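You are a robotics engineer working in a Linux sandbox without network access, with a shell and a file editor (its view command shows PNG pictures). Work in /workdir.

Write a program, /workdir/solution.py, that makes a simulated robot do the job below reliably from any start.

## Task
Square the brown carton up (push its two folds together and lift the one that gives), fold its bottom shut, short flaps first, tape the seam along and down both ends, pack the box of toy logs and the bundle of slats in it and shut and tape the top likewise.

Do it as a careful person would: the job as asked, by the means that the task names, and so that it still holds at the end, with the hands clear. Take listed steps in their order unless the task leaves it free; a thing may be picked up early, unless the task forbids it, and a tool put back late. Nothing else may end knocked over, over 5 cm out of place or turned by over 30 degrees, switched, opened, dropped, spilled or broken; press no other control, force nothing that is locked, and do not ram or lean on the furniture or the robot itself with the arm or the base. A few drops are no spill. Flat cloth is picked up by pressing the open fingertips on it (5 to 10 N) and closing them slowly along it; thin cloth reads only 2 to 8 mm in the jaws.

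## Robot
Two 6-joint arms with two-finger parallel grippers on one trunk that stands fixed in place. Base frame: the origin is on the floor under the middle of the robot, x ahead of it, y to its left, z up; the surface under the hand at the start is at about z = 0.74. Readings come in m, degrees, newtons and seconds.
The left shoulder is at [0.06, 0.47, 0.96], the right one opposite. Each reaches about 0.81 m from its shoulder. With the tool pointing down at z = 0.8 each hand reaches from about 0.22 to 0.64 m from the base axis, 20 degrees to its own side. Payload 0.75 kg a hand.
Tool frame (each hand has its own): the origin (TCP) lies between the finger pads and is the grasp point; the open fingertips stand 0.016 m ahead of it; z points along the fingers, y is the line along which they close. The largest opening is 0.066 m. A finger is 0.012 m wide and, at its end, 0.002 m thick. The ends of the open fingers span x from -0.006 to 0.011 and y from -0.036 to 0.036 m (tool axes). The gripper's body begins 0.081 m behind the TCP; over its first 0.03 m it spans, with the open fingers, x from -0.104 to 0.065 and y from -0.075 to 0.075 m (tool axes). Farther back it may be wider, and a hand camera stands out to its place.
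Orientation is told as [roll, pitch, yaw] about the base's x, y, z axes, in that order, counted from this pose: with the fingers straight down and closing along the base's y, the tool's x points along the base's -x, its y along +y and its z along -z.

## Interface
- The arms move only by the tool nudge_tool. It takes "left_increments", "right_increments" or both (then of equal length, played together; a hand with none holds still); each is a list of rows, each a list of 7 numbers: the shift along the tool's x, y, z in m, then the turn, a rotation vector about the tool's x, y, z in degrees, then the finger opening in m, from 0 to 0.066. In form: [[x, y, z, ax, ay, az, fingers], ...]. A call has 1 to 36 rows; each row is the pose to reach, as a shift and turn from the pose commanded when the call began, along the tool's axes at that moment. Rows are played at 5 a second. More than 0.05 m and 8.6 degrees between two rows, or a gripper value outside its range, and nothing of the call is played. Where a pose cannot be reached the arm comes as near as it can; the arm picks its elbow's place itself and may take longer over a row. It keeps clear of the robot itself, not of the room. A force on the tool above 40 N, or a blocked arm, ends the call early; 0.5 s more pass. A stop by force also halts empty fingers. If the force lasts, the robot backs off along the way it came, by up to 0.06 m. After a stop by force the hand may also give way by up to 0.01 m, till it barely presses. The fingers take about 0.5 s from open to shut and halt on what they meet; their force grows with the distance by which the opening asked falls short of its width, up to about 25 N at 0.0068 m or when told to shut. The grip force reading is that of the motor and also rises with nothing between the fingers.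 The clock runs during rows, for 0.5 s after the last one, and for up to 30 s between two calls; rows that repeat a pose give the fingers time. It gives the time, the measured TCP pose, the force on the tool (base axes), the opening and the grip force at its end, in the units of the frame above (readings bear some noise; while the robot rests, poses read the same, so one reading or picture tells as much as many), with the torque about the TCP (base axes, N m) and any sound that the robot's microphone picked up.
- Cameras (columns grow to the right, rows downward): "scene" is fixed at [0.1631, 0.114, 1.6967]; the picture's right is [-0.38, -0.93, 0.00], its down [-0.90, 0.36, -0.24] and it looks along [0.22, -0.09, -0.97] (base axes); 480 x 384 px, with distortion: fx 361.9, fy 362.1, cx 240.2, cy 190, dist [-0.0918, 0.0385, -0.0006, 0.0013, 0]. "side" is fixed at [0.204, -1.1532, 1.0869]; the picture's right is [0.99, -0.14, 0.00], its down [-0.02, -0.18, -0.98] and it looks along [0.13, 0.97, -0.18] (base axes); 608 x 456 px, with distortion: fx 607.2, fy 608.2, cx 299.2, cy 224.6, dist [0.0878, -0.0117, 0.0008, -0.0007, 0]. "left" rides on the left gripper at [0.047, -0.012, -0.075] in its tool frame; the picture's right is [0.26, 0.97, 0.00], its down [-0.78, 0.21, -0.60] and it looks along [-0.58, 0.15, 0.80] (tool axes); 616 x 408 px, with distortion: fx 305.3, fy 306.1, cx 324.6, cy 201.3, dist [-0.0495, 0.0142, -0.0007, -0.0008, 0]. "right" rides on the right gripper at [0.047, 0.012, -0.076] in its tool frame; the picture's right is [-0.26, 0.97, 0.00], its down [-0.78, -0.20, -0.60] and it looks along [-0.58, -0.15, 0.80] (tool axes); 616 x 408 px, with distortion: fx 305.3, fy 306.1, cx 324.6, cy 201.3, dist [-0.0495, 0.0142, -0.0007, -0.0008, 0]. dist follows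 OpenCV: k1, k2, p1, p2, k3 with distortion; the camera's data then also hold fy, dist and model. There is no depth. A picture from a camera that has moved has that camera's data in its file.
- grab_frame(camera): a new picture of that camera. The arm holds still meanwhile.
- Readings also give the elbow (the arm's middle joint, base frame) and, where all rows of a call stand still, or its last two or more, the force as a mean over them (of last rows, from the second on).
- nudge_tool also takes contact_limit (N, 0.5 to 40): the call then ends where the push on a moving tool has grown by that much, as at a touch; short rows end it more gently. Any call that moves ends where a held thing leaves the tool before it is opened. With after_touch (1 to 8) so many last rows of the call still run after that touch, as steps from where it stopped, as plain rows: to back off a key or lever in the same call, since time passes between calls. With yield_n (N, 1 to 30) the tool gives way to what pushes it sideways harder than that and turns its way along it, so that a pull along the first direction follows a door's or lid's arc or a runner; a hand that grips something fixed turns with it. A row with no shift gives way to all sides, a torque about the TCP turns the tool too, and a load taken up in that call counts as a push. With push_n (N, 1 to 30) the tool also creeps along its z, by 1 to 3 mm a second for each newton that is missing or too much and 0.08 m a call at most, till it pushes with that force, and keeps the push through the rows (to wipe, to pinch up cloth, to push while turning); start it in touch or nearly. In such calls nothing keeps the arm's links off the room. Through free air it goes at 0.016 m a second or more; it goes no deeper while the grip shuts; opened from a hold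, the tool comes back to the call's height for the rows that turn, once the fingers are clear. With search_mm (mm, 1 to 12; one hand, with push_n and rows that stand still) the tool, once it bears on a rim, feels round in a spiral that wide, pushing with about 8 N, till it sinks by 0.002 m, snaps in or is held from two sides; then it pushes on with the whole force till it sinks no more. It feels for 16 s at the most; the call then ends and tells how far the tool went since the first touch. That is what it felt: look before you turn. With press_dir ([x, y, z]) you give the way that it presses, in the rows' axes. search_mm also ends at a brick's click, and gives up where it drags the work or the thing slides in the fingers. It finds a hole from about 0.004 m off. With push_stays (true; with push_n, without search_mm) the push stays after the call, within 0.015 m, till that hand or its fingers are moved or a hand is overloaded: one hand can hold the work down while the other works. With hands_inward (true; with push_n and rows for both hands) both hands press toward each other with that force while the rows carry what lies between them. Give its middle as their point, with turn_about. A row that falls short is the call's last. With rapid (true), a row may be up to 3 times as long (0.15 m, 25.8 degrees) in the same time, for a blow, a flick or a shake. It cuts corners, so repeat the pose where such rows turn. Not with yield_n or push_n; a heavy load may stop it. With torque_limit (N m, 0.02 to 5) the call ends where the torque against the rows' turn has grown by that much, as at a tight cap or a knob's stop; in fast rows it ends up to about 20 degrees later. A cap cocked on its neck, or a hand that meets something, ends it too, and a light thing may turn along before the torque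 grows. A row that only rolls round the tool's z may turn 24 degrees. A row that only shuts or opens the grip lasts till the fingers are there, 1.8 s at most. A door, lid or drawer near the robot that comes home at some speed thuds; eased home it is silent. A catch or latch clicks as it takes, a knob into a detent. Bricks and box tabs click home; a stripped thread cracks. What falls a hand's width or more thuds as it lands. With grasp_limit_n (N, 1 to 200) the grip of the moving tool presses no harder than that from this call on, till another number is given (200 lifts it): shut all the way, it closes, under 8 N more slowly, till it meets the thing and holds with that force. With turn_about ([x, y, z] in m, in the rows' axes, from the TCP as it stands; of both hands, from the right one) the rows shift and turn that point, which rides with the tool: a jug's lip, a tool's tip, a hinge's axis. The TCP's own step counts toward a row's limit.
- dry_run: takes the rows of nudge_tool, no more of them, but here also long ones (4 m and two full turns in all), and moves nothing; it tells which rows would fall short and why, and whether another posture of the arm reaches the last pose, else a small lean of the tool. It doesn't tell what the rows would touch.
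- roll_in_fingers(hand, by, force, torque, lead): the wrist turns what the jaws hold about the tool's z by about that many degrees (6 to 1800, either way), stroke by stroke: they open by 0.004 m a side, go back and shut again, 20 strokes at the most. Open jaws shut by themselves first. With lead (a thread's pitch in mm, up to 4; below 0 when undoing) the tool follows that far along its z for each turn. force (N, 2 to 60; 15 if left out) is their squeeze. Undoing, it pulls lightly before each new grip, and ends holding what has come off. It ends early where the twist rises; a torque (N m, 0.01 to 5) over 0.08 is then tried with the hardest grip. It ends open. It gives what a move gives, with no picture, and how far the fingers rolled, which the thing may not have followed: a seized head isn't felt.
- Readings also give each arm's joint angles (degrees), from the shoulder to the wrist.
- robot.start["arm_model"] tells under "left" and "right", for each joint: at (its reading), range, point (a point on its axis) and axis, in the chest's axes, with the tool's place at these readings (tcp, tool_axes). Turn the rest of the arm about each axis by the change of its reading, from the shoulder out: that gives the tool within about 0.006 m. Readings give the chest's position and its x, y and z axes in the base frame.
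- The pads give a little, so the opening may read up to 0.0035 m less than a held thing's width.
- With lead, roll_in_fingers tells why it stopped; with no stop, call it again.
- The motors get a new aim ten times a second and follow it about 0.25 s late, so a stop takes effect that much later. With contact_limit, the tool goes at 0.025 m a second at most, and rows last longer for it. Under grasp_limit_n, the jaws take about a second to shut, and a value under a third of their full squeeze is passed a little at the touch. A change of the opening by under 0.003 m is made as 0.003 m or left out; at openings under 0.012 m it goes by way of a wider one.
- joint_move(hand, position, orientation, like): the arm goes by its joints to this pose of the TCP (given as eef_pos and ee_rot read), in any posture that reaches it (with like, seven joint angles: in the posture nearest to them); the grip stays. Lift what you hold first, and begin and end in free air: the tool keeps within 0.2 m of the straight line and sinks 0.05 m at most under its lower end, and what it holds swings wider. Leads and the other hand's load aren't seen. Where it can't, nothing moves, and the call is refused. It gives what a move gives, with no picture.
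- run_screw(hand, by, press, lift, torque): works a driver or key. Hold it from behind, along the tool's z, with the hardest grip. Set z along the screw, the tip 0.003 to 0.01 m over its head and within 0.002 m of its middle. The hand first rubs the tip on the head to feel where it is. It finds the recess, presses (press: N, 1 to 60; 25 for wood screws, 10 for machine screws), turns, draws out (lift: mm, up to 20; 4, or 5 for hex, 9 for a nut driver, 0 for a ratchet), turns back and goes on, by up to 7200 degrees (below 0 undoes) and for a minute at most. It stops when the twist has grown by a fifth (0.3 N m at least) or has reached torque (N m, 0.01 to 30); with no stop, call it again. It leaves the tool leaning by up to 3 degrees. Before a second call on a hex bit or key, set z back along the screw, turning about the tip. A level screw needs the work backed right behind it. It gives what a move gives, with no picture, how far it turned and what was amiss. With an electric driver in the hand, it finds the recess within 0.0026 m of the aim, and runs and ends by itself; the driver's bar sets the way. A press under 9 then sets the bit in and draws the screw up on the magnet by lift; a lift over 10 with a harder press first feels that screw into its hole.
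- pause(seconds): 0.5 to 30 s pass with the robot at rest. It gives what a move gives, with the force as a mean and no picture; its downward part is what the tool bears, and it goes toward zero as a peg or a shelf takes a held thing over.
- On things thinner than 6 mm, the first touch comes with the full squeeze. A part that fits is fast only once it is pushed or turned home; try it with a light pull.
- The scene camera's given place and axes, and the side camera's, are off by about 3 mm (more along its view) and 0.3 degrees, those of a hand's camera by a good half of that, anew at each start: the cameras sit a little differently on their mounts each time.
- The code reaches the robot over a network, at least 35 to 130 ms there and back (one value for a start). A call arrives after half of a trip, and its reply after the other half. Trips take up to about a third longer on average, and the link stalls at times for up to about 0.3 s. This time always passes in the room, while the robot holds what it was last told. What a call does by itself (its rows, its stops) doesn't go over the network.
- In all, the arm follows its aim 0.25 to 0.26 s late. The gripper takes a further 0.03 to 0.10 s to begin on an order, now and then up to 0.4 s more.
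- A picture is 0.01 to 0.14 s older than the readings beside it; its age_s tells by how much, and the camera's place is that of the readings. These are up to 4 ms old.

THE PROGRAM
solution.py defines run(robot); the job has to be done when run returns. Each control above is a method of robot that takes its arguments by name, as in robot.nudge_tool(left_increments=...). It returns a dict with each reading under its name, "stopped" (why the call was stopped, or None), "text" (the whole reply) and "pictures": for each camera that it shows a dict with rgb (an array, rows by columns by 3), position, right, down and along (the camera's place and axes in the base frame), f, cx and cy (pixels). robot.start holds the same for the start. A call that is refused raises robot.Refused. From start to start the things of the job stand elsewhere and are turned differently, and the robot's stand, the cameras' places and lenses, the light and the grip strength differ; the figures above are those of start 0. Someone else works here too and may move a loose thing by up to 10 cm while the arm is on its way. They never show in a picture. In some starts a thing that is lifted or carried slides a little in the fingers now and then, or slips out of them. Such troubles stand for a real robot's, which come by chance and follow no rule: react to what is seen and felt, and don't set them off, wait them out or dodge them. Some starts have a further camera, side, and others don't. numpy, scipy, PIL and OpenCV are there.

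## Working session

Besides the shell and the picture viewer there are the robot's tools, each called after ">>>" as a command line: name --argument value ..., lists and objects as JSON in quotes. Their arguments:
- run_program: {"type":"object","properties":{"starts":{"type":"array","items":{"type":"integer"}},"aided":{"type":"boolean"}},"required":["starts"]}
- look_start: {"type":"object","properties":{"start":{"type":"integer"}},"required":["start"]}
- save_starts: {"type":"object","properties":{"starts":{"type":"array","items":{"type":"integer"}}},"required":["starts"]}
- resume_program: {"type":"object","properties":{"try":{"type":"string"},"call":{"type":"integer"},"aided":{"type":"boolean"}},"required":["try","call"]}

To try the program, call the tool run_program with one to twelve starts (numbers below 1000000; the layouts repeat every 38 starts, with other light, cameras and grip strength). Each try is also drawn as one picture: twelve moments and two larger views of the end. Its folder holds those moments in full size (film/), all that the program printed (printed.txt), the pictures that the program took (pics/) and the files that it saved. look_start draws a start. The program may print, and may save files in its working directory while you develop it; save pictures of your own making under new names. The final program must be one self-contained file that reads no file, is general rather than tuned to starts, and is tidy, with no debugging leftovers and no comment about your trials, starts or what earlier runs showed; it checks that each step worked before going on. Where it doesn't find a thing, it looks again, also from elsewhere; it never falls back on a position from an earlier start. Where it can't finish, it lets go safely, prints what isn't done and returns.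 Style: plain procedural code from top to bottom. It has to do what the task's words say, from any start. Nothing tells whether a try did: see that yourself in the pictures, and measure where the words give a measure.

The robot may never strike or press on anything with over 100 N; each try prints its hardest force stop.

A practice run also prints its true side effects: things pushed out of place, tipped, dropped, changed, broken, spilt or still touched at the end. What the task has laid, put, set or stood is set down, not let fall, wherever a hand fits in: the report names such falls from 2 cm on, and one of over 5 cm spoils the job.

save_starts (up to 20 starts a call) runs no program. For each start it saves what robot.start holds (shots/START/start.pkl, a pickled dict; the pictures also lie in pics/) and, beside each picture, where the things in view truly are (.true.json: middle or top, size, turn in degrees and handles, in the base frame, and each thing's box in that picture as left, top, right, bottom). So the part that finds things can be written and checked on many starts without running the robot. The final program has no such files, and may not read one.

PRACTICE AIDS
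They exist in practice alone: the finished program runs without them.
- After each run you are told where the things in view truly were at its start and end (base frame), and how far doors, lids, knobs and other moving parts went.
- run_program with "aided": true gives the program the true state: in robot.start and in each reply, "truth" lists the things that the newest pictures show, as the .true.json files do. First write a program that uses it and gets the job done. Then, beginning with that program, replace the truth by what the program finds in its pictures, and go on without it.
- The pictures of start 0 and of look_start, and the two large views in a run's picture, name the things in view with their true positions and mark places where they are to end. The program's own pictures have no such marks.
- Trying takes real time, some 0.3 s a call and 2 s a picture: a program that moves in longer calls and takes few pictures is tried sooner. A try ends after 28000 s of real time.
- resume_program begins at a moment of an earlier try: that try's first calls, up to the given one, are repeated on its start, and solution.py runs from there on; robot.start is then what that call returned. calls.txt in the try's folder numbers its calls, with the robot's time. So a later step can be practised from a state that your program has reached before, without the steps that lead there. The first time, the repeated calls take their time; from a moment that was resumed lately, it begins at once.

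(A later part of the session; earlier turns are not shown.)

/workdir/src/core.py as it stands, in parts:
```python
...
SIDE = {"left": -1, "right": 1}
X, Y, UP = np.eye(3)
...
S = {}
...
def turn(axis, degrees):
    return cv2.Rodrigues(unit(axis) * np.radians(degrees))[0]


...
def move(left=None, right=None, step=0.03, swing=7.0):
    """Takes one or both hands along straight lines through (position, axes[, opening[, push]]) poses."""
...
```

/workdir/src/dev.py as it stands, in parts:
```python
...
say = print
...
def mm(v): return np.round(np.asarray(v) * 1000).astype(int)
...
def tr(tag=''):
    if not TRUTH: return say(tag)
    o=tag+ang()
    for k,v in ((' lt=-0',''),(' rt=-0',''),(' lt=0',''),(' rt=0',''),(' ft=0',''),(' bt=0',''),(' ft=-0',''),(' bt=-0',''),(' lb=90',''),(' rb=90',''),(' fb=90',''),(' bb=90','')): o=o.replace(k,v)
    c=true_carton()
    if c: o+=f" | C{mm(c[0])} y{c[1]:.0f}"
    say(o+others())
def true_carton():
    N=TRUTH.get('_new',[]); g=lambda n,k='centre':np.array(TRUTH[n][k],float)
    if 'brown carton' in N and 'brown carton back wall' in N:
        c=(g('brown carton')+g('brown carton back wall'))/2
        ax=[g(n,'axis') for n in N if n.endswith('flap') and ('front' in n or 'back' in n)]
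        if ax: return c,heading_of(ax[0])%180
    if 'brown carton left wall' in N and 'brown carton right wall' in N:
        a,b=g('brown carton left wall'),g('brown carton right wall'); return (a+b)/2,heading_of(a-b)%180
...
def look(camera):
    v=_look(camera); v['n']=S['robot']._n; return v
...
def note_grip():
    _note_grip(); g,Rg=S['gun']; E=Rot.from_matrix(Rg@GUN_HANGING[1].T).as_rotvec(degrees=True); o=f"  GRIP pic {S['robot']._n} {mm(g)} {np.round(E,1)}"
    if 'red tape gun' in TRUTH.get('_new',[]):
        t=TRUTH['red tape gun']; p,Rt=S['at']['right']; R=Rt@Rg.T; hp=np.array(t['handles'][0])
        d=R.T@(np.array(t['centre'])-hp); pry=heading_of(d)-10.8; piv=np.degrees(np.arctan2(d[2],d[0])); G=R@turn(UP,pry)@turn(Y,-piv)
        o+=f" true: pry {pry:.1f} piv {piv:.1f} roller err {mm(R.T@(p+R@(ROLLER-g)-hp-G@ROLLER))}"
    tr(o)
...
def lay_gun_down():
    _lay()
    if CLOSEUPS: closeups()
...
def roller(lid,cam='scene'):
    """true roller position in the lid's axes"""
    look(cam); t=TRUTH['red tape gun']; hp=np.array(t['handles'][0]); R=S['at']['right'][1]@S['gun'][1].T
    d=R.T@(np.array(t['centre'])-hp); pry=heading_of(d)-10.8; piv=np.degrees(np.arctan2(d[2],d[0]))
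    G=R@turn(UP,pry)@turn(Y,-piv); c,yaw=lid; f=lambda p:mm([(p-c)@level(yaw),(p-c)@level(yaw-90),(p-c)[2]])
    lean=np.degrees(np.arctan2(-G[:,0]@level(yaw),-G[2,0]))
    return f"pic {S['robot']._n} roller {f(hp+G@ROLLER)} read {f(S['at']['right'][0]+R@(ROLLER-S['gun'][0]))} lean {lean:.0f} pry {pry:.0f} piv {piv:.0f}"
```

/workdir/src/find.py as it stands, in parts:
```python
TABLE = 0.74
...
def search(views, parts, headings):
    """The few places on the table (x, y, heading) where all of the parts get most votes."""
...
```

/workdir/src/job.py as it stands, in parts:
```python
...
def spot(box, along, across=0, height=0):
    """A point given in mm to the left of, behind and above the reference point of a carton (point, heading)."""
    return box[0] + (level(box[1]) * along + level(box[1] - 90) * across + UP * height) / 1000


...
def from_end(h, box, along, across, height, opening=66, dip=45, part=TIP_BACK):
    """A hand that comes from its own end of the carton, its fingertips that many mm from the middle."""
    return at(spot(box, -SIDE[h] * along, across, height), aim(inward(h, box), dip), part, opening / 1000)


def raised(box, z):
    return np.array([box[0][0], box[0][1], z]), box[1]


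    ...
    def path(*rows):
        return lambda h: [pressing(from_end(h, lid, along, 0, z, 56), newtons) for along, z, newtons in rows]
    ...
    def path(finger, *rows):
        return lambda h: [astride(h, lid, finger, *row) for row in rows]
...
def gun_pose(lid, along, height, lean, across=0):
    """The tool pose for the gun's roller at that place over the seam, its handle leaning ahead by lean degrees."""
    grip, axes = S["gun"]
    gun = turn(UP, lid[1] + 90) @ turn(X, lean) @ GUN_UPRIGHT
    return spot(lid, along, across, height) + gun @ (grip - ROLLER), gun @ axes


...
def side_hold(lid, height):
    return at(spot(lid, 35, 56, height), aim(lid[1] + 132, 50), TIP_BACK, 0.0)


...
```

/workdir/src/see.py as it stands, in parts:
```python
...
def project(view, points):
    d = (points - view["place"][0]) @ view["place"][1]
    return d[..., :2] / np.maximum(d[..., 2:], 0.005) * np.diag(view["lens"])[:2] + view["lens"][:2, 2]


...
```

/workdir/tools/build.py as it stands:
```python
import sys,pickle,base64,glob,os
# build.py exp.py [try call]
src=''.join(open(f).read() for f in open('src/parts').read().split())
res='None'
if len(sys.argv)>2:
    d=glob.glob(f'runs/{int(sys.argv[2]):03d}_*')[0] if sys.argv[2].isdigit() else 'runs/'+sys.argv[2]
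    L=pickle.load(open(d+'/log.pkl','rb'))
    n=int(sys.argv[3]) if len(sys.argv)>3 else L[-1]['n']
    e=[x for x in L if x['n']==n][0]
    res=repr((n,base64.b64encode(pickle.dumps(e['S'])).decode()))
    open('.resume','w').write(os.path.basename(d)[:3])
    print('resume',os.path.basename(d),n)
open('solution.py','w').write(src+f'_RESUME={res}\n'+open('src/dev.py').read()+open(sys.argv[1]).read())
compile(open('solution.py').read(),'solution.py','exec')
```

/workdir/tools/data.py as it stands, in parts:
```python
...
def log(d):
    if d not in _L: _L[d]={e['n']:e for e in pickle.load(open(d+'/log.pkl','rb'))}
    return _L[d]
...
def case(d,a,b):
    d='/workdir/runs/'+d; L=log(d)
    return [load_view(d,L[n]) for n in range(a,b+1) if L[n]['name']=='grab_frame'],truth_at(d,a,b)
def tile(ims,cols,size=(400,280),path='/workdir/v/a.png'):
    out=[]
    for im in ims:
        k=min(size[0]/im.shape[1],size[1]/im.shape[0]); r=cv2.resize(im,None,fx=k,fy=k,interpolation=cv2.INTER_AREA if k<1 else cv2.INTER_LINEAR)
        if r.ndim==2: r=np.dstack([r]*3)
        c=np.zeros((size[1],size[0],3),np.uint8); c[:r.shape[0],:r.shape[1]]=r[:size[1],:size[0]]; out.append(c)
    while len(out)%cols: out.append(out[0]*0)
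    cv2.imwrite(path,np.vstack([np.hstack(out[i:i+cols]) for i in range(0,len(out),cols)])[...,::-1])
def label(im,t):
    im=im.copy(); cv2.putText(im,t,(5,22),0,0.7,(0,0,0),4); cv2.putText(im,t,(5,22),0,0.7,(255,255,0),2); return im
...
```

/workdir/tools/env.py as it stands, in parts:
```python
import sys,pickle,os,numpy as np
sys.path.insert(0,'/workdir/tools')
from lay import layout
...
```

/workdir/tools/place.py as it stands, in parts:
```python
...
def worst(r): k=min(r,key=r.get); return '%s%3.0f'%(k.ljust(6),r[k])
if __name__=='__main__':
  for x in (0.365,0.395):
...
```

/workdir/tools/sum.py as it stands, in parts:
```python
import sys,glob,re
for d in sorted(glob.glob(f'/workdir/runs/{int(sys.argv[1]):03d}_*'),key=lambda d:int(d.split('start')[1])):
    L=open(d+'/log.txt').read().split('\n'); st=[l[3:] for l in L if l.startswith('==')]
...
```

>>> run_program --starts '[2]' --aided true

```text
start 2: the program ran to its end; ended at 104 s after 70 calls; force stops 0; side effects: tape gun is still touched; picture: runs/082_start2/film.png
truly, at the start (base frame, m): brown carton middle [0.437, -0.01, 0.742], turned -90.0 degrees; box of toy logs middle [0.446, 0.238, 0.761], turned 2.0 degrees; brown carton inside top [0.397, -0.01, 0.813], turned -90.0 degrees; bundle of slats middle [0.542, 0.18, 0.755], turned 0.0 degrees; brown carton front bottom flap middle [0.356, -0.01, 0.742], turned to 0.0 degrees (shut 90.0, open 0.0); brown carton left bottom flap middle [0.36, 0.025, 0.748], turned to 0.0 degrees (shut 90.0, open 0.0); brown carton back bottom flap middle [0.356, -0.15, 0.751], turned to 0.0 degrees (shut 90.0, open 0.0); brown carton left wall middle [0.437, 0.025, 0.748], turned to 2.0 degrees (shut 90.0, open 0.0); brown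 carton back wall middle [0.437, -0.15, 0.751], turned to 178.0 degrees (shut 90.0, open 0.0); brown carton left top flap middle [0.514, 0.025, 0.748], turned to 0.0 degrees (shut 90.0, open 0.0); brown carton front top flap middle [0.518, -0.01, 0.742], turned to 0.0 degrees (shut 90.0, open 0.0); brown carton back top flap middle [0.518, -0.15, 0.751], turned to 0.0 degrees (shut 90.0, open 0.0); red tape gun middle [0.456, -0.364, 0.769], turned 0.0 degrees; carton leaflet middle [0.741, -0.08, 0.873], turned -90.0 degrees
truly, at the end (base frame, m): brown carton middle [0.437, -0.01, 0.742], turned -90.0 degrees; box of toy logs middle [0.446, 0.238, 0.761], turned 2.0 degrees; brown carton inside top [0.397, -0.01, 0.814], turned -90.0 degrees; bundle of slats middle [0.542, 0.18, 0.755], turned 0.0 degrees; red tape gun middle [0.521, -0.038, 1.009], turned 97.0 degrees; carton leaflet middle [0.741, -0.08, 0.873], turned -90.0 degrees; brown carton left top flap middle [0.514, 0.025, 0.748], turned to 0.4 degrees (shut 90.0, open 0.0); brown carton front top flap middle [0.518, -0.01, 0.742], turned to -0.0 degrees (shut 90.0, open 0.0); brown carton left wall middle [0.437, 0.025, 0.748], turned to 2.0 degrees (shut 90.0, open 0.0); brown carton back top flap middle [0.518, -0.15, 0.75], turned to 0.5 degrees (shut 90.0, open 0.0); brown carton back wall middle [0.437, -0.15, 0.751], turned to 178.0 degrees (shut 90.0, open 0.0); brown carton left bottom flap middle [0.36, 0.025, 0.748], turned to 0.0 degrees (shut 90.0, open 0.0); brown carton front bottom flap middle [0.356, -0.01, 0.742], turned to -0.0 degrees (shut 90.0, open 0.0); brown carton back bottom flap middle [0.356, -0.15, 0.751], turned to 0.0 degrees (shut 90.0, open 0.0)
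truly, parts that move: brown carton front bottom flap turns from 90 (shut) to 0 (open) degrees: 0 at the start, 0 to 0 on the way, -0 at the end; brown carton left bottom flap turns from 90 (shut) to 0 (open) degrees: 0 at the start, 0 to 0 on the way, 0 at the end; brown carton back bottom flap turns from 90 (shut) to 0 (open) degrees: 0 at the start, 0 to 0 on the way, 0 at the end; brown carton left wall turns from 90 (shut) to 0 (open) degrees: 2 at the start, 2 to 2 on the way, 2 at the end; brown carton back wall turns from 90 (shut) to 0 (open) degrees: 178 at the start, 178 to 178 on the way, 178 at the end; brown carton left top flap turns from 90 (shut) to 0 (open) degrees: 0 at the start, 0 to 0.5 on the way, 0.4 at the end; brown carton front top flap turns from 90 (shut) to 0 (open) degrees: 0 at the start, 0 to 0.1 on the way, -0 at the end; brown carton back top flap turns from 90 (shut) to 0 (open) degrees: 0 at the start, 0 to 0.6 on the way, 0.5 at the end
```

```bash
cd /workdir && cat > tools/tp.sh <<'EOF'
awk '/^#/{c=$0; sub(/.*\] e/,"e",c); sub(/ heard.*/,"",c)} /^>>/{print $0, "  ", c} !/^#|^>>|FIND/{print}' runs/$1/log.txt | cut -c1-190
EOF
sh tools/tp.sh 082_start2
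```

```text
-- take_gun
  GRIP pic 38 [ 33   1 -11] [-0.  -0.4  0.7] true: pry 1.0 piv -1.1 roller err [1 0 7] bb=0 fb=0 rb=-0 lw=2 | C[437 -80 746] y90 gun[ 523 -311  940   85   91]
>> (-160, 20, -10) |  |     e[1 -1 -1] a0.2 F[1 1 1] w21.8
>> (-160, 16, -10) |  | pic 41 roller [-160    7   19] read [-160    1   16] lean -10 pry 1 piv -1    e[0 -1 -1] a0.2 F[2 0 1] w21.8
>> (-160, 14, -10) |  |     e[1 0 -1] a0.2 F[1 0 0] w21.8
>> (-160, 12, -10) |  |     e[1 0 -1] a0.2 F[1 1 0] w21.8
>> (-160, 10, -10) |  | pic 45 roller [-160    7   14] read [-160    1   10] lean -10 pry 1 piv -1    e[1 -1 0] a0.2 F[2 1 0] w21.8
>> (-160, 8, -10) |  |     e[0 -1 0] a0.3 F[1 0 0] w21.8
>> (-160, 6, -10) |  |     e[0 -1 2] a0.6 F[-1 -1 3] w21.8
>> (-160, 4, -10) |  |     e[1 -1 3] a0.9 F[1 0 4] w21.8
>> (-160, 2, -10) |  | pic 50 roller [-158    9   11] read [-158    4    8] lean -10 pry 1 piv -1    e[2 -1 5] a1.1 F[2 0 4] w21.8
>> (-125, 2, -10) |  | pic 52 roller [-123   10   12] read [-122    5    9] lean -10 pry 1 piv -1    e[2 0 6] a1.2 F[-8 -6 0] w21.8
>> (-115, 20, -10) |  |     e[-1 1 -2] a0.2 F[-9 -6 -5] w21.8
>> (-115, 2, -10) |  |     e[1 4 6] a1.0 F[1 0 6] w21.8
>> (-85, 2, -10) |  |     e[3 1 7] a1.4 F[-7 -7 2] w21.8
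>> (-65, 20, -10) |  |     e[-1 -1 -3] a0.3 F[-8 -6 -5] w21.8
>> (-65, 2, -10) |  |     e[1 3 7] a1.4 F[1 1 6] w21.8
>> (-35, 2, -10) |  |     e[2 0 9] a1.4 F[-8 -7 2] w21.8
>> (0, 20, -10) |  |     e[-1 1 -2] a0.3 F[-9 -8 -4] w21.8
>> (0, 2, -10) |  |     e[1 4 8] a1.5 F[4 3 7] w21.8
>> (30, 2, -10) |  |     e[1 2 8] a1.5 F[-9 -9 2] w21.8
>> (85, 20, -10) |  |     e[-1 0 -2] a0.2 F[-10 -11 -5] w21.8
>> (85, 2, -10) |  |     e[0 4 6] a1.4 F[3 4 5] w21.8
>> (115, 2, -10) |  |     e[1 1 7] a1.1 F[-10 -13 -2] w21.8
>> (115, 30, -10) |  |     e[-1 1 1] a0.1 F[2 0 -9] w21.8
>> (115, 45, -10) |  |     e[-1 2 1] a0.2 F[0  0 -10] w21.8
>> (115, 60, -10) |  |     e[0 2 2] a0.1 F[2 3 -9] w21.8
>> (115, 80, -10) |  |     e[-1 1 1] a0.3 F[-2 -3 -10] w21.8
>> (115, 100, -10) |  |     e[-1 1 -3] a0.5 F[-14 -16 -10] w21.8
>> (115, 130, -10) |  |     e[0 1 -3] a0.5 F[-13 -17 -12] w21.8
Traceback (most recent call last):
  File "solution.py", line 1337, in run
    experiment(px)
    ~~~~~~~~~~^^^^
  File "solution.py", line 1459, in experiment
    for z in (30,45,60,80,100,130,170): go((a,z,-10),step=0.01)
                                        ~~^^^^^^^^^^^^^^^^^^^^^
  File "solution.py", line 1450, in go
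    S['heard']=''; move(right=[gun_pose(lid,*r) for r in rows],step=step,swing=3)
                   ~~~~^^^^^^^^^^^^^^^^^^^^^^^^^^^^^^^^^^^^^^^^^^^^^^^^^^^^^^^^^^
  File "solution.py", line 228, in move
    rows = {h: plan_rows(h, poses[h]) for h in paths}
               ~~~~~~~~~^^^^^^^^^^^^^
  File "solution.py", line 174, in plan_rows
    raise Unfinished(f"the {h} hand can't reach {np.round(p, 3)}")
<run_path>.Unfinished: the right hand can't reach [ 0.531 -0.035  1.102]
```

```bash
cd /workdir && python3 - <<'EOF'
import sys; sys.path.insert(0,'tools')
from data import *
ims=[cv2.imread('runs/082_start2/film/'+sorted(os.listdir('runs/082_start2/film'))[-1])[...,::-1]]
for d,n in (('081_start2',119),('081_start2',120),('081_start2',121),('081_start2',274),('081_start2',276)):
    V,T=case(d,n,n); v=V[0]; c=project(v,np.array([0.355,-0.133,0.87 if n<200 else 0.82])).astype(int); r=90 if v['camera']=='scene' else 150
    ims.append(label(cv2.resize(v['rgb'][max(c[1]-r,0):c[1]+r,max(c[0]-r,0):c[0]+r],(480,480),interpolation=cv2.INTER_CUBIC),str(n)))
tile(ims,3,(480,480))
EOF
```

```text
(no output)
```

View /workdir/v/a.png

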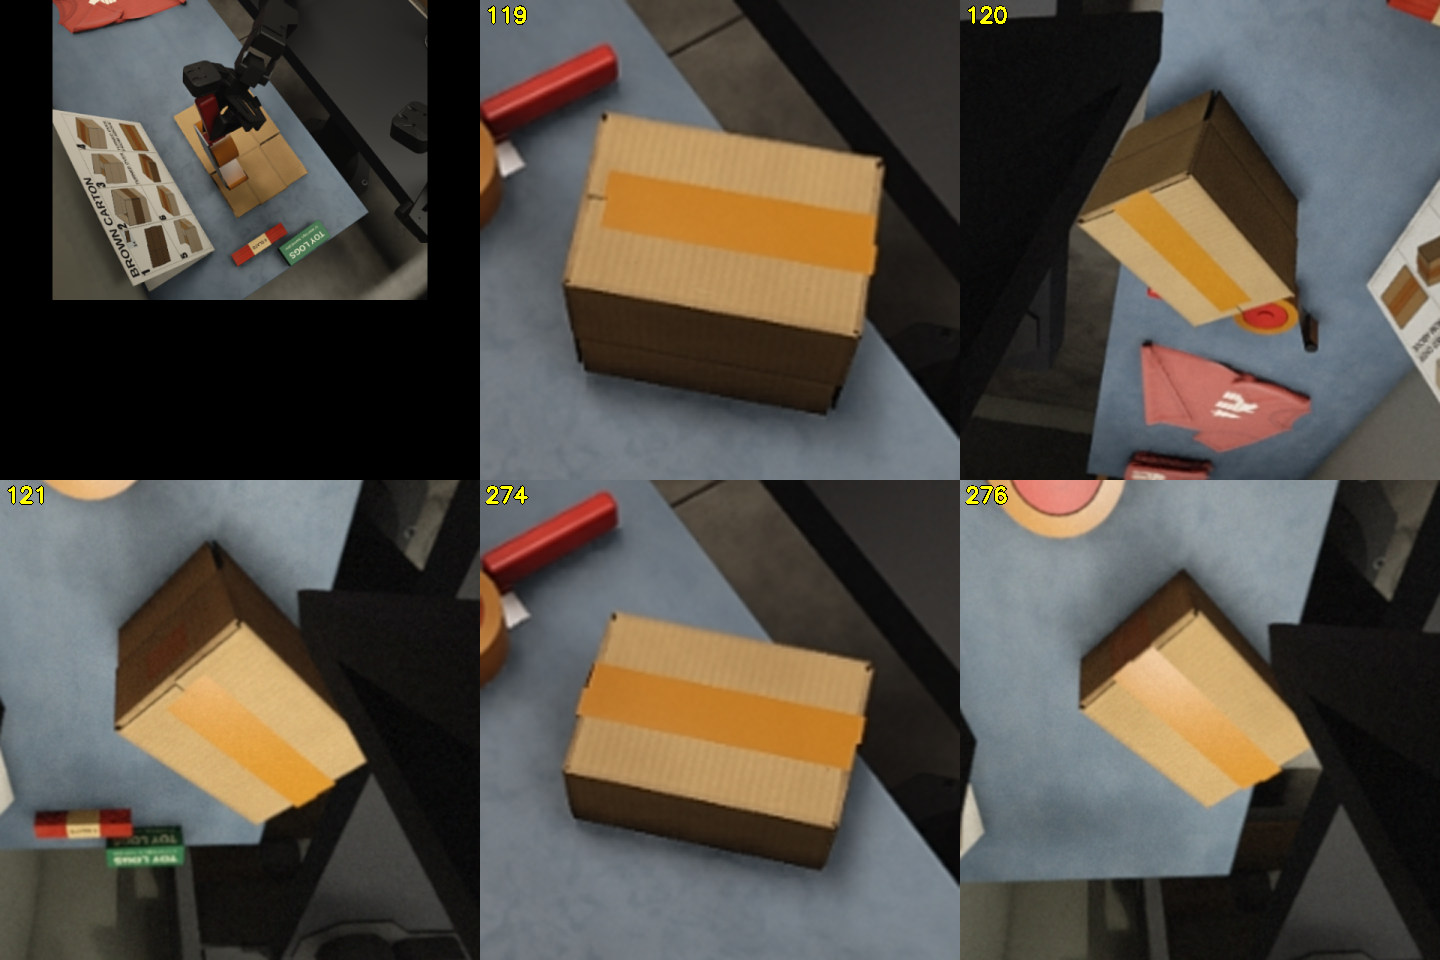

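```bash
cd /workdir && cat > tools/walls.py <<'EOF'
"""walls.py RUN [starts]: rectified end walls + lid from the dev close-ups"""
import sys; sys.path.insert(0,'/workdir/tools')
from data import *
def strip(d,n,h,top,box,k=2.0):
    V,T=case(d,n,n); v=V[0]; lid=raised(box,TABLE+top/1000); s=-SIDE[h]
    xs=np.arange(-80,80,1/k); ds=np.arange(-45,100,1/k)
    P=np.array([[spot(lid,s*(110+min(dd,0)),x,3-max(dd,0)) for x in (xs[0],xs[-1])] for dd in ds])
    P=P[:,:1]+(P[:,1:]-P[:,:1])*np.linspace(0,1,len(xs))[None,:,None]
    im=cv2.remap(v['rgb'],project(v,P).astype(np.float32),None,cv2.INTER_CUBIC).astype(float)
    w=im[int(55*k):]; im[int(47*k):]*=150/max(np.median(w[:,int(30*k):int(130*k),0]),20)
    im=np.clip(im,0,255).astype(np.uint8)
    for dd in range(0,100,10): cv2.line(im,(0,int((45+dd)*k)),(6+6*(dd%50==0),int((45+dd)*k)),(0,255,255),1)
    return im
if __name__=='__main__':
    ims=[]; want=sys.argv[2:]
    ds=[d for d in sorted(glob.glob(f'/workdir/runs/{int(sys.argv[1]):03d}_*'),key=lambda d:int(d.split('start')[1])) if not want or d.split('start')[1] in want]
    for d in ds:
        box=None
        for l in open(d+'/log.txt'):
            m=re.search(r'FIND carton\d+ .*-> \[ *(-?\d+) +(-?\d+)\] y(\d+)',l)
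            if m: box=(np.array([int(m[1])/1000,int(m[2])/1000,TABLE]),int(m[3]))
            m=re.search(r'CLOSEUP (\d+) (\w+) (\d+)',l)
            if m:
                im=strip(os.path.basename(d),int(m[3]),m[2],int(m[1]),box,2 if len(ds)<4 else 1.15)
                cv2.putText(im,f"{d.split('start')[1]} {m[1]}{m[2][0]}",(14,im.shape[0]-5),0,0.5,(255,255,255),1); ims.append(im)
    tile(ims,4 if len(ds)<4 else 8,(ims[0].shape[1]+2,ims[0].shape[0]+2))
EOF
python3 tools/walls.py 81 2
```

```text
(no output)
```

View /workdir/v/a.png

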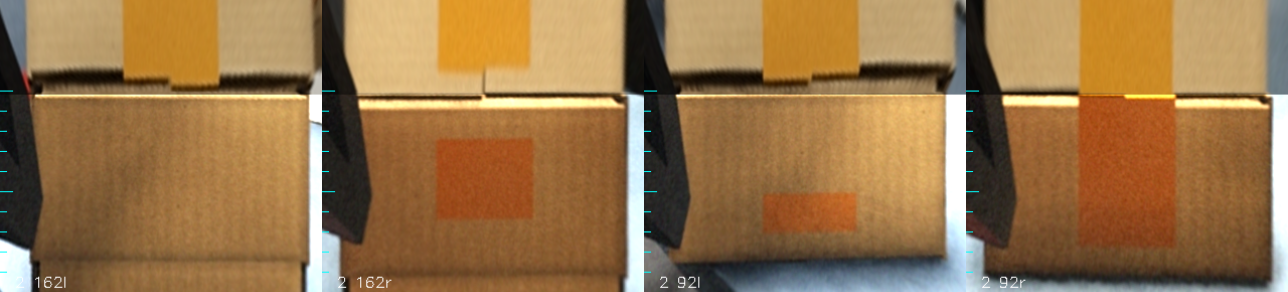

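```bash
cd /workdir && cat >> src/dev.py <<'EOF'
def true_lid(top):
    c=true_carton(); return (np.array([c[0][0],c[0][1],TABLE+top/1000+0.002]),c[1]) if c else None
def stepper(lid,top):
    def go(*rows,pic=True,step=0.005):
        S['heard']=''; move(right=[gun_pose(lid,*r) for r in rows],step=step,swing=3); h=S['heard']; o=''
        if pic:
            look('scene'); t=true_lid(top); o=roller(t or lid,None)+(' L%s'%mm((t[0]-lid[0])@turn(UP,lid[1]))[:2] if t else '')
        say('>>',rows[-1],'|',h,'|',o); return h
    return go
EOF
sed -i "s/    look(cam); t=TRUTH\['red tape gun'\]/    cam and look(cam); t=TRUTH['red tape gun']/" src/dev.py
cat > exp/m2.py <<'EOF'
CLOSEUPS=True
def experiment(robot):
    look('scene'); tr('start'); lid=true_lid(162); note_grip(); go=stepper(lid,162)
    go((-160,10,-40),(-145,-48,-48),step=0.015); note_grip()
    for a in (-128,-124,-121,-118,-115,-112,-108): go((a,-48,-48))
    for z in range(-42,13,6): go((-108,z,-48))
    go((-108,17,-35)); go((-106,24,-28),(-100,20,-20)); go((-98,10,-14)); go((-92,2,-10)); go((-80,-2,-10),(-5,-2,-10))
    move(left=[from_end("left", lid, 60, 0, 30), from_end("left", lid, 80, 30, 40, 0), side_hold(lid, 40)], step=0.012, swing=5)
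    move(left=side_hold(lid, -20), step=0.006)
    go((90,-2,-10)); go((106,0,0)); go((116,-2,10)); go((117,-4,25)); go((116,0,45)); go((116,0,65)); note_grip()
    for r in ((110,-2,65),(106,-8,65),(106,-14,65),(102,-14,65),(98,-14,65),(94,-14,65),(94,-20,65),(94,-26,65),(94,-32,65),(94,-38,65),(94,-44,65),(100,-44,55),(104,-44,45),(108,-43,30)): go(r)
    go((135,-38,22),(140,50,15),step=0.01)
    go((60,80,0),(-170,90,-20),step=0.025)
    move(left=[side_hold(lid, 40), from_end("left", lid, 170, 0, 120, 66, 50)], step=0.02)
    lay_gun_down()
EOF
python3 tools/build.py exp/m2.py 081_start2 90
```

```text
resume 081_start2 90
```

>>> resume_program --try "081_start2" --call 90 --aided true

```text
start 2: the program ran to its end; ended at 256 s after 67 calls; force stops 0; side effects: order carton back bottom is still touched; tape gun is still touched; picture: runs/083_start2/film.png
truly, at the start (base frame, m): brown carton middle [0.437, -0.01, 0.742], turned -90.0 degrees; box of toy logs middle [0.446, 0.238, 0.761], turned 2.0 degrees; brown carton inside top [0.397, -0.01, 0.813], turned -90.0 degrees; bundle of slats middle [0.542, 0.18, 0.755], turned 0.0 degrees; brown carton front bottom flap middle [0.356, -0.01, 0.742], turned to 0.0 degrees (shut 90.0, open 0.0); brown carton left bottom flap middle [0.36, 0.025, 0.748], turned to 0.0 degrees (shut 90.0, open 0.0); brown carton back bottom flap middle [0.356, -0.15, 0.751], turned to 0.0 degrees (shut 90.0, open 0.0); brown carton left wall middle [0.437, 0.025, 0.748], turned to 2.0 degrees (shut 90.0, open 0.0); brown carton back wall middle [0.437, -0.15, 0.751], turned to 178.0 degrees (shut 90.0, open 0.0); brown carton left top flap middle [0.514, 0.025, 0.748], turned to 0.0 degrees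 (shut 90.0, open 0.0); brown carton front top flap middle [0.518, -0.01, 0.742], turned to 0.0 degrees (shut 90.0, open 0.0); brown carton back top flap middle [0.518, -0.15, 0.751], turned to 0.0 degrees (shut 90.0, open 0.0); red tape gun middle [0.456, -0.364, 0.769], turned 0.0 degrees; carton leaflet middle [0.741, -0.08, 0.873], turned -90.0 degrees
truly, at the end (base frame, m): brown carton middle [0.304, -0.189, 0.856], turned -44.0 degrees; box of toy logs middle [0.446, 0.238, 0.761], turned 2.0 degrees; brown carton inside top [0.354, -0.137, 0.896], turned -44.0 degrees; bundle of slats middle [0.542, 0.18, 0.755], turned 0.0 degrees; brown carton back bottom flap middle [0.375, -0.107, 0.902], turned to 90.3 degrees (shut 90.0, open 0.0); brown carton back wall middle [0.4, -0.081, 0.856], turned to 87.7 degrees (shut 90.0, open 0.0); brown carton left bottom flap middle [0.302, -0.085, 0.898], turned to 90.0 degrees (shut 90.0, open 0.0); red tape gun middle [0.193, 0.022, 1.007], turned -44.0 degrees; brown carton front bottom flap middle [0.329, -0.163, 0.902], turned to 90.3 degrees (shut 90.0, open 0.0); brown carton left wall middle [0.275, -0.061, 0.856], turned to 92.3 degrees (shut 90.0, open 0.0); brown carton right bottom flap middle [0.402, -0.186, 0.898], turned to 90.0 degrees (shut 90.0, open 0.0); brown carton back top flap middle [0.4, -0.081, 0.775], turned to -0.0 degrees (shut 90.0, open 0.0); brown carton right wall middle [0.429, -0.209, 0.856], turned to 92.3 degrees (shut 90.0, open 0.0); brown carton left top flap middle [0.275, -0.061, 0.779], turned to -0.0 degrees (shut 90.0, open 0.0); brown carton front top flap middle [0.305, -0.188, 0.775], turned to 1.8 degrees (shut 90.0, open 0.0); carton leaflet middle [0.741, -0.08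, 0.873], turned -90.0 degrees
truly, parts that move: brown carton front bottom flap turns from 90 (shut) to 0 (open) degrees: 0 at the start, -1.5 to 90.4 on the way, 90.3 at the end; brown carton left bottom flap turns from 90 (shut) to 0 (open) degrees: 0 at the start, 0 to 124.7 on the way, 90 at the end; brown carton back bottom flap turns from 90 (shut) to 0 (open) degrees: 0 at the start, -1.5 to 90.3 on the way, 90.3 at the end; brown carton left wall turns from 90 (shut) to 0 (open) degrees: 2 at the start, 2 to 135 on the way, 92.3 at the end; brown carton back wall turns from 90 (shut) to 0 (open) degrees: 178 at the start, 45 to 178 on the way, 87.7 at the end; brown carton left top flap turns from 90 (shut) to 0 (open) degrees: 0 at the start, 0 to 0 on the way, -0 at the end; brown carton front top flap turns from 90 (shut) to 0 (open) degrees: 0 at the start, -5.8 to 1.9 on the way, 1.8 at the end; brown carton back top flap turns from 90 (shut) to 0 (open) degrees: 0 at the start, 0 to 8.3 on the way, -0 at the end
```

```bash
cd /workdir && sh tools/tp.sh 083_start2 | sed -E 's/pic [0-9]+ roller//'
```

```text
start bt=2 lw=92 | C[ 354 -134  856] y136 logs[446 238 761   2   0] slats[542 180 755   0   0] gun[ 554 -322 1067  136   90] leaflet[741 -80 873 -90   0]
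  GRIP pic 93 [34  2 -9] [-0.   0.1 -0.3] true: pry 0.2 piv -0.6 roller err [1 1 3] bt=2 lw=92 | C[ 354 -134  856] y136
>> (-145, -48, -48) |  |  [-147    3  -49] read [-147    0  -49] lean -47 pry 0 piv -1 L[0 0]    e[1 -1 -1] a0.2 F[3 -1 -1] w21.8
  GRIP pic 97 [31  1 -9] [-0.   0.5 -1.3] true: pry -0.6 piv -1.0 roller err [4 4 5] bt=2 lw=92 | C[ 354 -134  856] y136 gun[ 560 -330  911  135   91]
>> (-128, -48, -48) |  |  [-129    5  -42] read [-129   -2  -49] lean -48 pry -1 piv -2 L[0 0]    e[-1 -1 1] a0.7 F[16 -2 -6] w21.8
>> (-124, -48, -48) |  |  [-124    5  -41] read [-125    0  -48] lean -49 pry -1 piv -1 L[0 0]    e[0 0 2] a0.8 F[16 -3 -6] w21.8
>> (-121, -48, -48) |  |  [-122    3  -42] read [-122   -1  -48] lean -49 pry -1 piv -1 L[0 0]    e[-1 0 1] a0.6 F[15 -3 -6] w21.8
>> (-118, -48, -48) |  |  [-122    3  -44] read [-122   -1  -49] lean -48 pry -1 piv -1 L[0 0]    e[0 -2 2] a1.1 F[17 -4 -6] w21.8
>> (-115, -48, -48) |  |  [-121    3  -44] read [-121   -1  -49] lean -48 pry -1 piv -1 L[0 0]    e[1 -4 2] a1.3 F[16 -3 -6] w21.8
>> (-112, -48, -48) |  |  [-121    3  -45] read [-121   -1  -50] lean -47 pry -1 piv -1 L[0 0]    e[2 -6 3] a1.7 F[18 -4 -6] w21.8
>> (-108, -48, -48) |  |  [-121    3  -47] read [-119   -2  -50] lean -46 pry 0 piv -1 L[0 0]    e[3 -9 4] a2.3 F[18 -5 -5] w22.0
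>> (-108, -42, -48) |  |  [-122    3  -48] read [-117   -1  -47] lean -44 pry 2 piv -1 L[0 0]    e[2 -6 2] a2.4 F[4 -3 -9] w22.1
>> (-108, -36, -48) |  |  [-121    5  -42] read [-117   -1  -41] lean -45 pry 2 piv -1 L[0 0]    e[2 -5 0] a2.2 F[3 -2 -10] w22.1
>> (-108, -30, -48) | rip |  [-121    5  -36] read [-117    0  -35] lean -45 pry 1 piv -1 L[0 0]    e[2 -5 1] a2.3 F[2 -3 -10] w22.1
>> (-108, -24, -48) |  |  [-120    4  -29] read [-116   -1  -28] lean -45 pry 1 piv -1 L[0 0]    e[1 -5 2] a2.3 F[3 -3 -10] w22.3
>> (-108, -18, -48) |  |  [-120    3  -23] read [-116   -2  -21] lean -44 pry 2 piv -1 L[0 0]    e[1 -5 3] a2.2 F[2 -2 -10] w22.3
>> (-108, -12, -48) |  |  [-120    2  -18] read [-116   -2  -17] lean -45 pry 2 piv -1 L[0 0]    e[2 -5 1] a2.1 F[2 -1 -10] w22.3
>> (-108, -6, -48) |  |  [-120    3  -13] read [-116   -2  -12] lean -44 pry 2 piv -1 L[0 0]    e[1 -5 1] a2.3 F[4 -2 -11] w22.3
>> (-108, 0, -48) |  |  [-120    2   -6] read [-116   -2   -5] lean -45 pry 1 piv -1 L[0 0]    e[1 -5 0] a2.1 F[3 -2 -11] w22.3
>> (-108, 6, -48) |  |  [-120    2    0] read [-116   -1    1] lean -45 pry 1 piv -0 L[0 0]    e[2 -5 1] a2.1 F[4 -3 -9] w22.3
>> (-108, 12, -48) | rip |  [-114    4   11] read [-110   -2   13] lean -46 pry 2 piv -1 L[0 0]    e[0 -2 3] a0.9 F[0 -2 -9] w22.3
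>> (-108, 17, -35) |  |  [-110    5   19] read [-108    0   17] lean -34 pry 1 piv -1 L[0 0]    e[0 0 1] a0.3 F[14 0 -2] w22.0
>> (-100, 20, -20) |  |  [-99   7  25] read [-100    2   22] lean -20 pry -0 piv -1 L[0 0]    e[1 0 2] a0.2 F[12 1 0] w21.8
>> (-98, 10, -14) |  |  [-97   6  15] read [-97   2  12] lean -14 pry -0 piv -1 L[0 0]    e[0 1 1] a0.4 F[10 2 -3] w21.8
>> (-92, 2, -10) | rip |  [-89   9  14] read [-91   4  10] lean -11 pry -1 piv -1 L[0 0]    e[0 0 8] a1.1 F[10 1 3] w21.8
>> (-5, -2, -10) | rip, rip, rip |  [ 0  7 14] read [-4  5 10] lean -12 pry -1 piv -0 L[0 0]    e[-1 -1 12] a1.9 F[10 4 6] w21.8
>> (90, -2, -10) | rip, rip, rip |  [98 10 15] read [91  8 10] lean -12 pry -2 piv 0 L[1 2]    e[0 -1 12] a2.1 F[5 2 2] w21.8
>> (106, 0, 0) |  |  [121   4   5] read [113   2   1] lean -3 pry -2 piv 0 L[0 2]    e[-2 2 0] a1.3 F[-5 -8 -9] w21.8
>> (116, -2, 10) |  |  [123   3   0] read [116   2  -3] lean 8 pry -2 piv 0 L[0 2]    e[0 1 -1] a0.2 F[-3 -10 -10] w21.8
>> (117, -4, 25) |  |  [128   2  -6] read [119   1  -7] lean 22 pry -2 piv 0 L[0 2]    e[0 1 -2] a0.5 F[0 -11 -9] w21.8
>> (116, 0, 45) |  |  [126   1  -4] read [118   1  -2] lean 42 pry -2 piv 1 L[0 2]    e[-1 0 -1] a0.7 F[2 -14 -8] w21.8
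>> (116, 0, 65) |  |  [125   2  -8] read [118   2  -3] lean 62 pry -2 piv 1 L[0 2]    e[-1 1 -1] a0.7 F[3 -18 -6] w21.8
  GRIP pic 157 [  4 -10   1] [  1.4 -18.   -9. ] true: pry -10.1 piv 19.0 roller err [ 52  43 -72] ft=2 lw=92 | C[ 352 -135  856] y136 gun[ 193   22 1007  -44   90]
Traceback (most recent call last):
  File "solution.py", line 1337, in run
    experiment(px)
    ~~~~~~~~~~^^^^
  File "solution.py", line 1465, in experiment
    for r in ((110,-2,65),(106,-8,65),(106,-14,65),(102,-14,65),(98,-14,65),(94,-14,65),(94,-20,65),(94,-26,65),(94,-32,65),(94,-38,65),(94,-44,65),(100,-44,55),(104,-44,45),(108,-43,30)): g
                                                                                                                                                                                             ~
  File "solution.py", line 1450, in go
    S['heard']=''; move(right=[gun_pose(lid,*r) for r in rows],step=step,swing=3); h=S['heard']; o=''
                   ~~~~^^^^^^^^^^^^^^^^^^^^^^^^^^^^^^^^^^^^^^^^^^^^^^^^^^^^^^^^^^
  File "solution.py", line 228, in move
    rows = {h: plan_rows(h, poses[h]) for h in paths}
               ~~~~~~~~~^^^^^^^^^^^^^
  File "solution.py", line 174, in plan_rows
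    raise Unfinished(f"the {h} hand can't reach {np.round(p, 3)}")
<run_path>.Unfinished: the right hand can't reach [0.138 0.075 1.021]
```

```bash
cd /workdir && sed -i 's/go((116,0,65)); note_grip()/go((116,0,65))/; s/^    for a in (-128,-124,-121,-118,-115,-112,-108): go((a,-48,-48))/    for a in (-124,-120,-117,-114,-111,-108): go((a,-40,-48))/; s/for z in range(-42,13,6)/for z in range(-34,13,6)/' exp/m2.py && python3 tools/build.py exp/m2.py 081_start2 90
```

```text
resume 081_start2 90
```

>>> resume_program --try "081_start2" --call 90 --aided true

```text
start 2: the program ran to its end; ended at 315 s after 109 calls; force stops 0; side effects: none; picture: runs/084_start2/film.png
truly, at the start (base frame, m): brown carton middle [0.437, -0.01, 0.742], turned -90.0 degrees; box of toy logs middle [0.446, 0.238, 0.761], turned 2.0 degrees; brown carton inside top [0.397, -0.01, 0.813], turned -90.0 degrees; bundle of slats middle [0.542, 0.18, 0.755], turned 0.0 degrees; brown carton front bottom flap middle [0.356, -0.01, 0.742], turned to 0.0 degrees (shut 90.0, open 0.0); brown carton left bottom flap middle [0.36, 0.025, 0.748], turned to 0.0 degrees (shut 90.0, open 0.0); brown carton back bottom flap middle [0.356, -0.15, 0.751], turned to 0.0 degrees (shut 90.0, open 0.0); brown carton left wall middle [0.437, 0.025, 0.748], turned to 2.0 degrees (shut 90.0, open 0.0); brown carton back wall middle [0.437, -0.15, 0.751], turned to 178.0 degrees (shut 90.0, open 0.0); brown carton left top flap middle [0.514, 0.025, 0.748], turned to 0.0 degrees (shut 90.0, open 0.0); brown carton front top flap middle [0.518, -0.01, 0.742], turned to 0.0 degrees (shut 90.0, open 0.0); brown carton back top flap middle [0.518, -0.15, 0.751], turned to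 0.0 degrees (shut 90.0, open 0.0); red tape gun middle [0.456, -0.364, 0.769], turned 0.0 degrees; carton leaflet middle [0.741, -0.08, 0.873], turned -90.0 degrees
truly, at the end (base frame, m): brown carton middle [0.304, -0.188, 0.856], turned -44.0 degrees; box of toy logs middle [0.446, 0.238, 0.761], turned 2.0 degrees; brown carton inside top [0.354, -0.136, 0.896], turned -44.0 degrees; bundle of slats middle [0.542, 0.18, 0.755], turned 0.0 degrees; brown carton right bottom flap middle [0.402, -0.184, 0.898], turned to 89.9 degrees (shut 90.0, open 0.0); brown carton right wall middle [0.429, -0.208, 0.856], turned to 92.3 degrees (shut 90.0, open 0.0); brown carton left bottom flap middle [0.301, -0.084, 0.898], turned to 89.9 degrees (shut 90.0, open 0.0); brown carton left wall middle [0.274, -0.06, 0.856], turned to 92.3 degrees (shut 90.0, open 0.0); brown carton front bottom flap middle [0.329, -0.162, 0.902], turned to 90.2 degrees (shut 90.0, open 0.0); brown carton back bottom flap middle [0.375, -0.106, 0.902], turned to 90.2 degrees (shut 90.0, open 0.0); brown carton right top flap middle [0.429, -0.208, 0.779], turned to -0.0 degrees (shut 90.0, open 0.0); brown carton left top flap middle [0.274, -0.06, 0.779], turned to -0.0 degrees (shut 90.0, open 0.0); red tape gun middle [0.456, -0.368, 0.769], turned -2.0 degrees; brown carton back wall middle [0.399, -0.08, 0.856], turned to 87.7 degrees (shut 90.0, open 0.0); brown carton front top flap middle [0.305, -0.187, 0.775], turned to 1.3 degrees (shut 90.0, open 0.0); brown carton back top flap middle [0.399, -0.08, 0.775], turned to -0.1 degrees (shut 90.0, open 0.0)
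truly, parts that move: brown carton front bottom flap turns from 90 (shut) to 0 (open) degrees: 0 at the start, 0 to 90.3 on the way, 90.2 at the end; brown carton left bottom flap turns from 90 (shut) to 0 (open) degrees: 0 at the start, 0 to 90 on the way, 89.9 at the end; brown carton back bottom flap turns from 90 (shut) to 0 (open) degrees: 0 at the start, 0 to 90.3 on the way, 90.2 at the end; brown carton left wall turns from 90 (shut) to 0 (open) degrees: 2 at the start, 2 to 92.3 on the way, 92.3 at the end; brown carton back wall turns from 90 (shut) to 0 (open) degrees: 178 at the start, 87.7 to 178 on the way, 87.7 at the end; brown carton left top flap turns from 90 (shut) to 0 (open) degrees: 0 at the start, 0 to 0 on the way, -0 at the end; brown carton front top flap turns from 90 (shut) to 0 (open) degrees: 0 at the start, 0 to 1.3 on the way, 1.3 at the end; brown carton back top flap turns from 90 (shut) to 0 (open) degrees: 0 at the start, -0.8 to 2.5 on the way, -0.1 at the end
```

```bash
cd /workdir && sh tools/tp.sh 084_start2 | sed -E 's/pic [0-9]+ roller//'; python3 tools/walls.py 84
```

```text
start bt=2 lw=92 | C[ 354 -134  856] y136 logs[446 238 761   2   0] slats[542 180 755   0   0] gun[ 554 -322 1067  136   90] leaflet[741 -80 873 -90   0]
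  GRIP pic 93 [35  2 -9] [-0.  -0.   0.1] true: pry 0.5 piv -0.5 roller err [0 0 4] bt=2 lw=92 | C[ 354 -134  856] y136
>> (-145, -48, -48) |  |  [-147    2  -51] read [-148   -1  -50] lean -47 pry 1 piv -0 L[0 0]    e[1 -2 -1] a0.4 F[2 0 -1] w21.8
  GRIP pic 97 [30  1 -9] [-0.   0.7 -1.3] true: pry -0.8 piv -1.1 roller err [4 5 6] bt=2 lw=92 | C[ 354 -134  856] y136 gun[ 560 -330  910  136   90]
>> (-124, -40, -48) |  |  [-125    4  -32] read [-125   -1  -40] lean -48 pry -1 piv -1 L[0 0]    e[-1 -1 2] a0.5 F[14 -2 -6] w21.8
>> (-120, -40, -48) |  |  [-122    5  -34] read [-122   -1  -40] lean -48 pry -1 piv -1 L[0 0]    e[0 -1 1] a0.6 F[13 -3 -6] w21.8
>> (-117, -40, -48) |  |  [-122    3  -35] read [-121   -1  -41] lean -48 pry -1 piv -1 L[0 0]    e[1 -3 2] a1.1 F[17 -3 -5] w21.8
>> (-114, -40, -48) |  |  [-121    4  -36] read [-121   -2  -42] lean -47 pry -1 piv -1 L[0 0]    e[1 -5 3] a1.5 F[17 -4 -5] w21.8
>> (-111, -40, -48) |  |  [-121    5  -38] read [-120   -1  -43] lean -47 pry -0 piv -1 L[0 0]    e[3 -6 2] a1.8 F[18 -5 -5] w21.8
>> (-108, -40, -48) | rip |  [-122    4  -40] read [-120   -1  -43] lean -46 pry 0 piv -1 L[0 0]    e[3 -8 3] a2.3 F[18 -6 -4] w21.8
>> (-108, -34, -48) |  |  [-121    3  -37] read [-118   -1  -38] lean -45 pry 1 piv -1 L[0 0]    e[2 -6 2] a2.3 F[3 -2 -10] w22.0
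>> (-108, -28, -48) |  |  [-122    3  -33] read [-117   -2  -33] lean -44 pry 2 piv -1 L[0 0]    e[1 -6 2] a2.3 F[2 -3 -11] w22.1
>> (-108, -22, -48) |  |  [-121    5  -27] read [-117   -1  -27] lean -45 pry 1 piv -1 L[0 0]    e[2 -5 1] a2.2 F[2 -2 -10] w22.1
>> (-108, -16, -48) | rip |  [-120    4  -21] read [-117   -2  -21] lean -45 pry 1 piv -1 L[0 0]    e[1 -5 1] a2.3 F[3 -2 -10] w22.1
>> (-108, -10, -48) |  |  [-120    3  -16] read [-116   -2  -15] lean -44 pry 2 piv -1 L[0 0]    e[1 -5 1] a2.4 F[3 -2 -10] w22.1
>> (-108, -4, -48) | rip |  [-121    5  -11] read [-116   -2   -9] lean -44 pry 2 piv -1 L[0 0]    e[1 -5 1] a2.4 F[2 -2 -10] w22.3
>> (-108, 2, -48) |  |  [-121    3   -5] read [-115   -2   -3] lean -44 pry 2 piv -1 L[0 0]    e[1 -5 1] a2.4 F[4 -2 -10] w22.3
>> (-108, 8, -48) |  |  [-119    4    6] read [-114   -1    6] lean -45 pry 2 piv -1 L[0 0]    e[1 -4 3] a1.6 F[2 -2 -9] w22.3
>> (-108, 17, -35) |  |  [-109    7   21] read [-107    2   18] lean -34 pry 1 piv -1 L[0 0]    e[0 1 1] a0.5 F[14 -1 -2] w22.0
>> (-100, 20, -20) |  |  [-99   6  25] read [-100    1   21] lean -20 pry -0 piv -1 L[0 0]    e[0 0 1] a0.3 F[13 1 -1] w21.8
>> (-98, 10, -14) |  |  [-96   5  15] read [-97   1  11] lean -14 pry -0 piv -1 L[0 0]    e[0 1 1] a0.1 F[12 2 0] w21.8
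>> (-92, 2, -10) | rip |  [-88   8  14] read [-91   4  10] lean -11 pry -1 piv -1 L[0 0]    e[0 0 8] a1.2 F[11 2 4] w21.8
>> (-5, -2, -10) | rip, rip, rip |  [ 1  8 14] read [-3  6 10] lean -12 pry -1 piv -0 L[0 0]    e[0 0 11] a1.8 F[9 3 6] w21.8
>> (90, -2, -10) | rip, rip, rip |  [101   9  15] read [94  8 10] lean -13 pry -2 piv 0 L[-1  3]    e[-1 0 11] a2.1 F[2 0 0] w21.8
>> (106, 0, 0) |  |  [122   6   5] read [112   3   1] lean -4 pry -3 piv -0 L[-1  3]    e[-2 2 0] a0.8 F[-4 -8 -9] w21.8
>> (116, -2, 10) |  |  [126   4   0] read [117   1  -3] lean 8 pry -2 piv -0 L[-1  3]    e[0 0 -1] a0.2 F[-2 -10 -9] w21.8
>> (117, -4, 25) |  |  [128   5  -5] read [119   0  -6] lean 23 pry -2 piv -1 L[-1  3]    e[0 0 -1] a0.7 F[0 -12 -10] w21.8
>> (116, 0, 45) |  |  [127   5  -4] read [118   2  -1] lean 42 pry -2 piv -0 L[-1  3]    e[0 -1 -1] a0.5 F[2 -15 -9] w21.8
>> (116, 0, 65) |  |  [127   3  -9] read [118   1  -3] lean 62 pry -2 piv -0 L[-1  3]    e[-1 0 -2] a0.8 F[3 -17 -6] w21.8
>> (110, -2, 65) |  |  [125   6  -9] read [116   4  -4] lean 61 pry -3 piv -0 L[-1  3]    e[-3 2 1] a1.4 F[-5 21 -5] w21.8
>> (106, -8, 65) |  |  [125   7 -19] read [115   4 -10] lean 60 pry -4 piv -0 L[-1  3]    e[-5 2 2] a1.8 F[-6 20 -5] w22.0
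>> (106, -14, 65) |  |  [125   7 -25] read [114   3 -16] lean 60 pry -3 piv -1 L[-1  3]    e[-4 2 2] a1.7 F[-3 3 0] w22.1
>> (102, -14, 65) |  |  [124   7 -29] read [111   3 -17] lean 59 pry -5 piv -1 L[-1  3]    e[-5 2 1] a1.7 F[-6 19 -6] w22.7
>> (98, -14, 65) | rip |  [124   7 -31] read [109   4 -17] lean 58 pry -6 piv -0 L[-1  3]    e[-6 3 2] a2.1 F[-6 19 -5] w22.9
>> (94, -14, 65) |  |  [125   7 -35] read [106   3 -17] lean 56 pry -7 piv -0 L[-1  3]    e[-7 3 2] a2.3 F[-7 19 -5] w23.0
>> (94, -20, 65) | rip |  [126   6 -45] read [107   3 -26] lean 56 pry -8 piv -0 L[-2  3]    e[-7 3 0] a2.2 F[-4 6 -1] w23.0
>> (94, -26, 65) |  |  [124   6 -48] read [106   2 -30] lean 56 pry -7 piv -0 L[-2  3]    e[-7 3 1] a2.0 F[-3 6 0] w23.0
>> (94, -32, 65) |  |  [126   6 -56] read [106   3 -37] lean 56 pry -8 piv -0 L[-2  3]    e[-7 3 0] a2.1 F[-5 5 0] w23.0
>> (94, -38, 65) |  |  [124   7 -61] read [106   4 -43] lean 56 pry -7 piv -0 L[-2  3]    e[-7 2 0] a2.1 F[-5 4 0] w23.0
>> (94, -44, 65) |  |  [126   7 -69] read [106   4 -50] lean 56 pry -8 piv -0 L[-2  3]    e[-7 2 -1] a2.1 F[-4 6 0] w23.0
>> (100, -44, 55) |  |  [126   8 -61] read [104   4 -44] lean 47 pry -8 piv -0 L[-2  3]    e[0 1 1] a1.0 F[-2 16 -6] w23.0
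>> (104, -44, 45) |  |  [131   8 -56] read [106   4 -44] lean 37 pry -8 piv -1 L[-2  3]    e[0 0 0] a0.6 F[-1 15 -4] w23.0
>> (108, -43, 30) |  |  [135   9 -48] read [111   4 -42] lean 23 pry -7 piv -1 L[-2  3]    e[0 0 1] a0.6 F[0 14 -4] w23.0
>> (140, 50, 15) | snap |  [161   8  53] read [142   3  53] lean 10 pry -5 piv -1 L[-2  3]    e[0 -1 3] a0.5 F[0 2 -8] w22.7
>> (-170, 90, -20) |  |  [-162    7   93] read [-169    2   88] lean -22 pry -2 piv -1 L[-2  3]    e[0 0 -2] a0.4 F[-14  0 -11] w21.8
-- lay_gun_down
  CLOSEUP 162 left 194
  CLOSEUP 162 right 198
```

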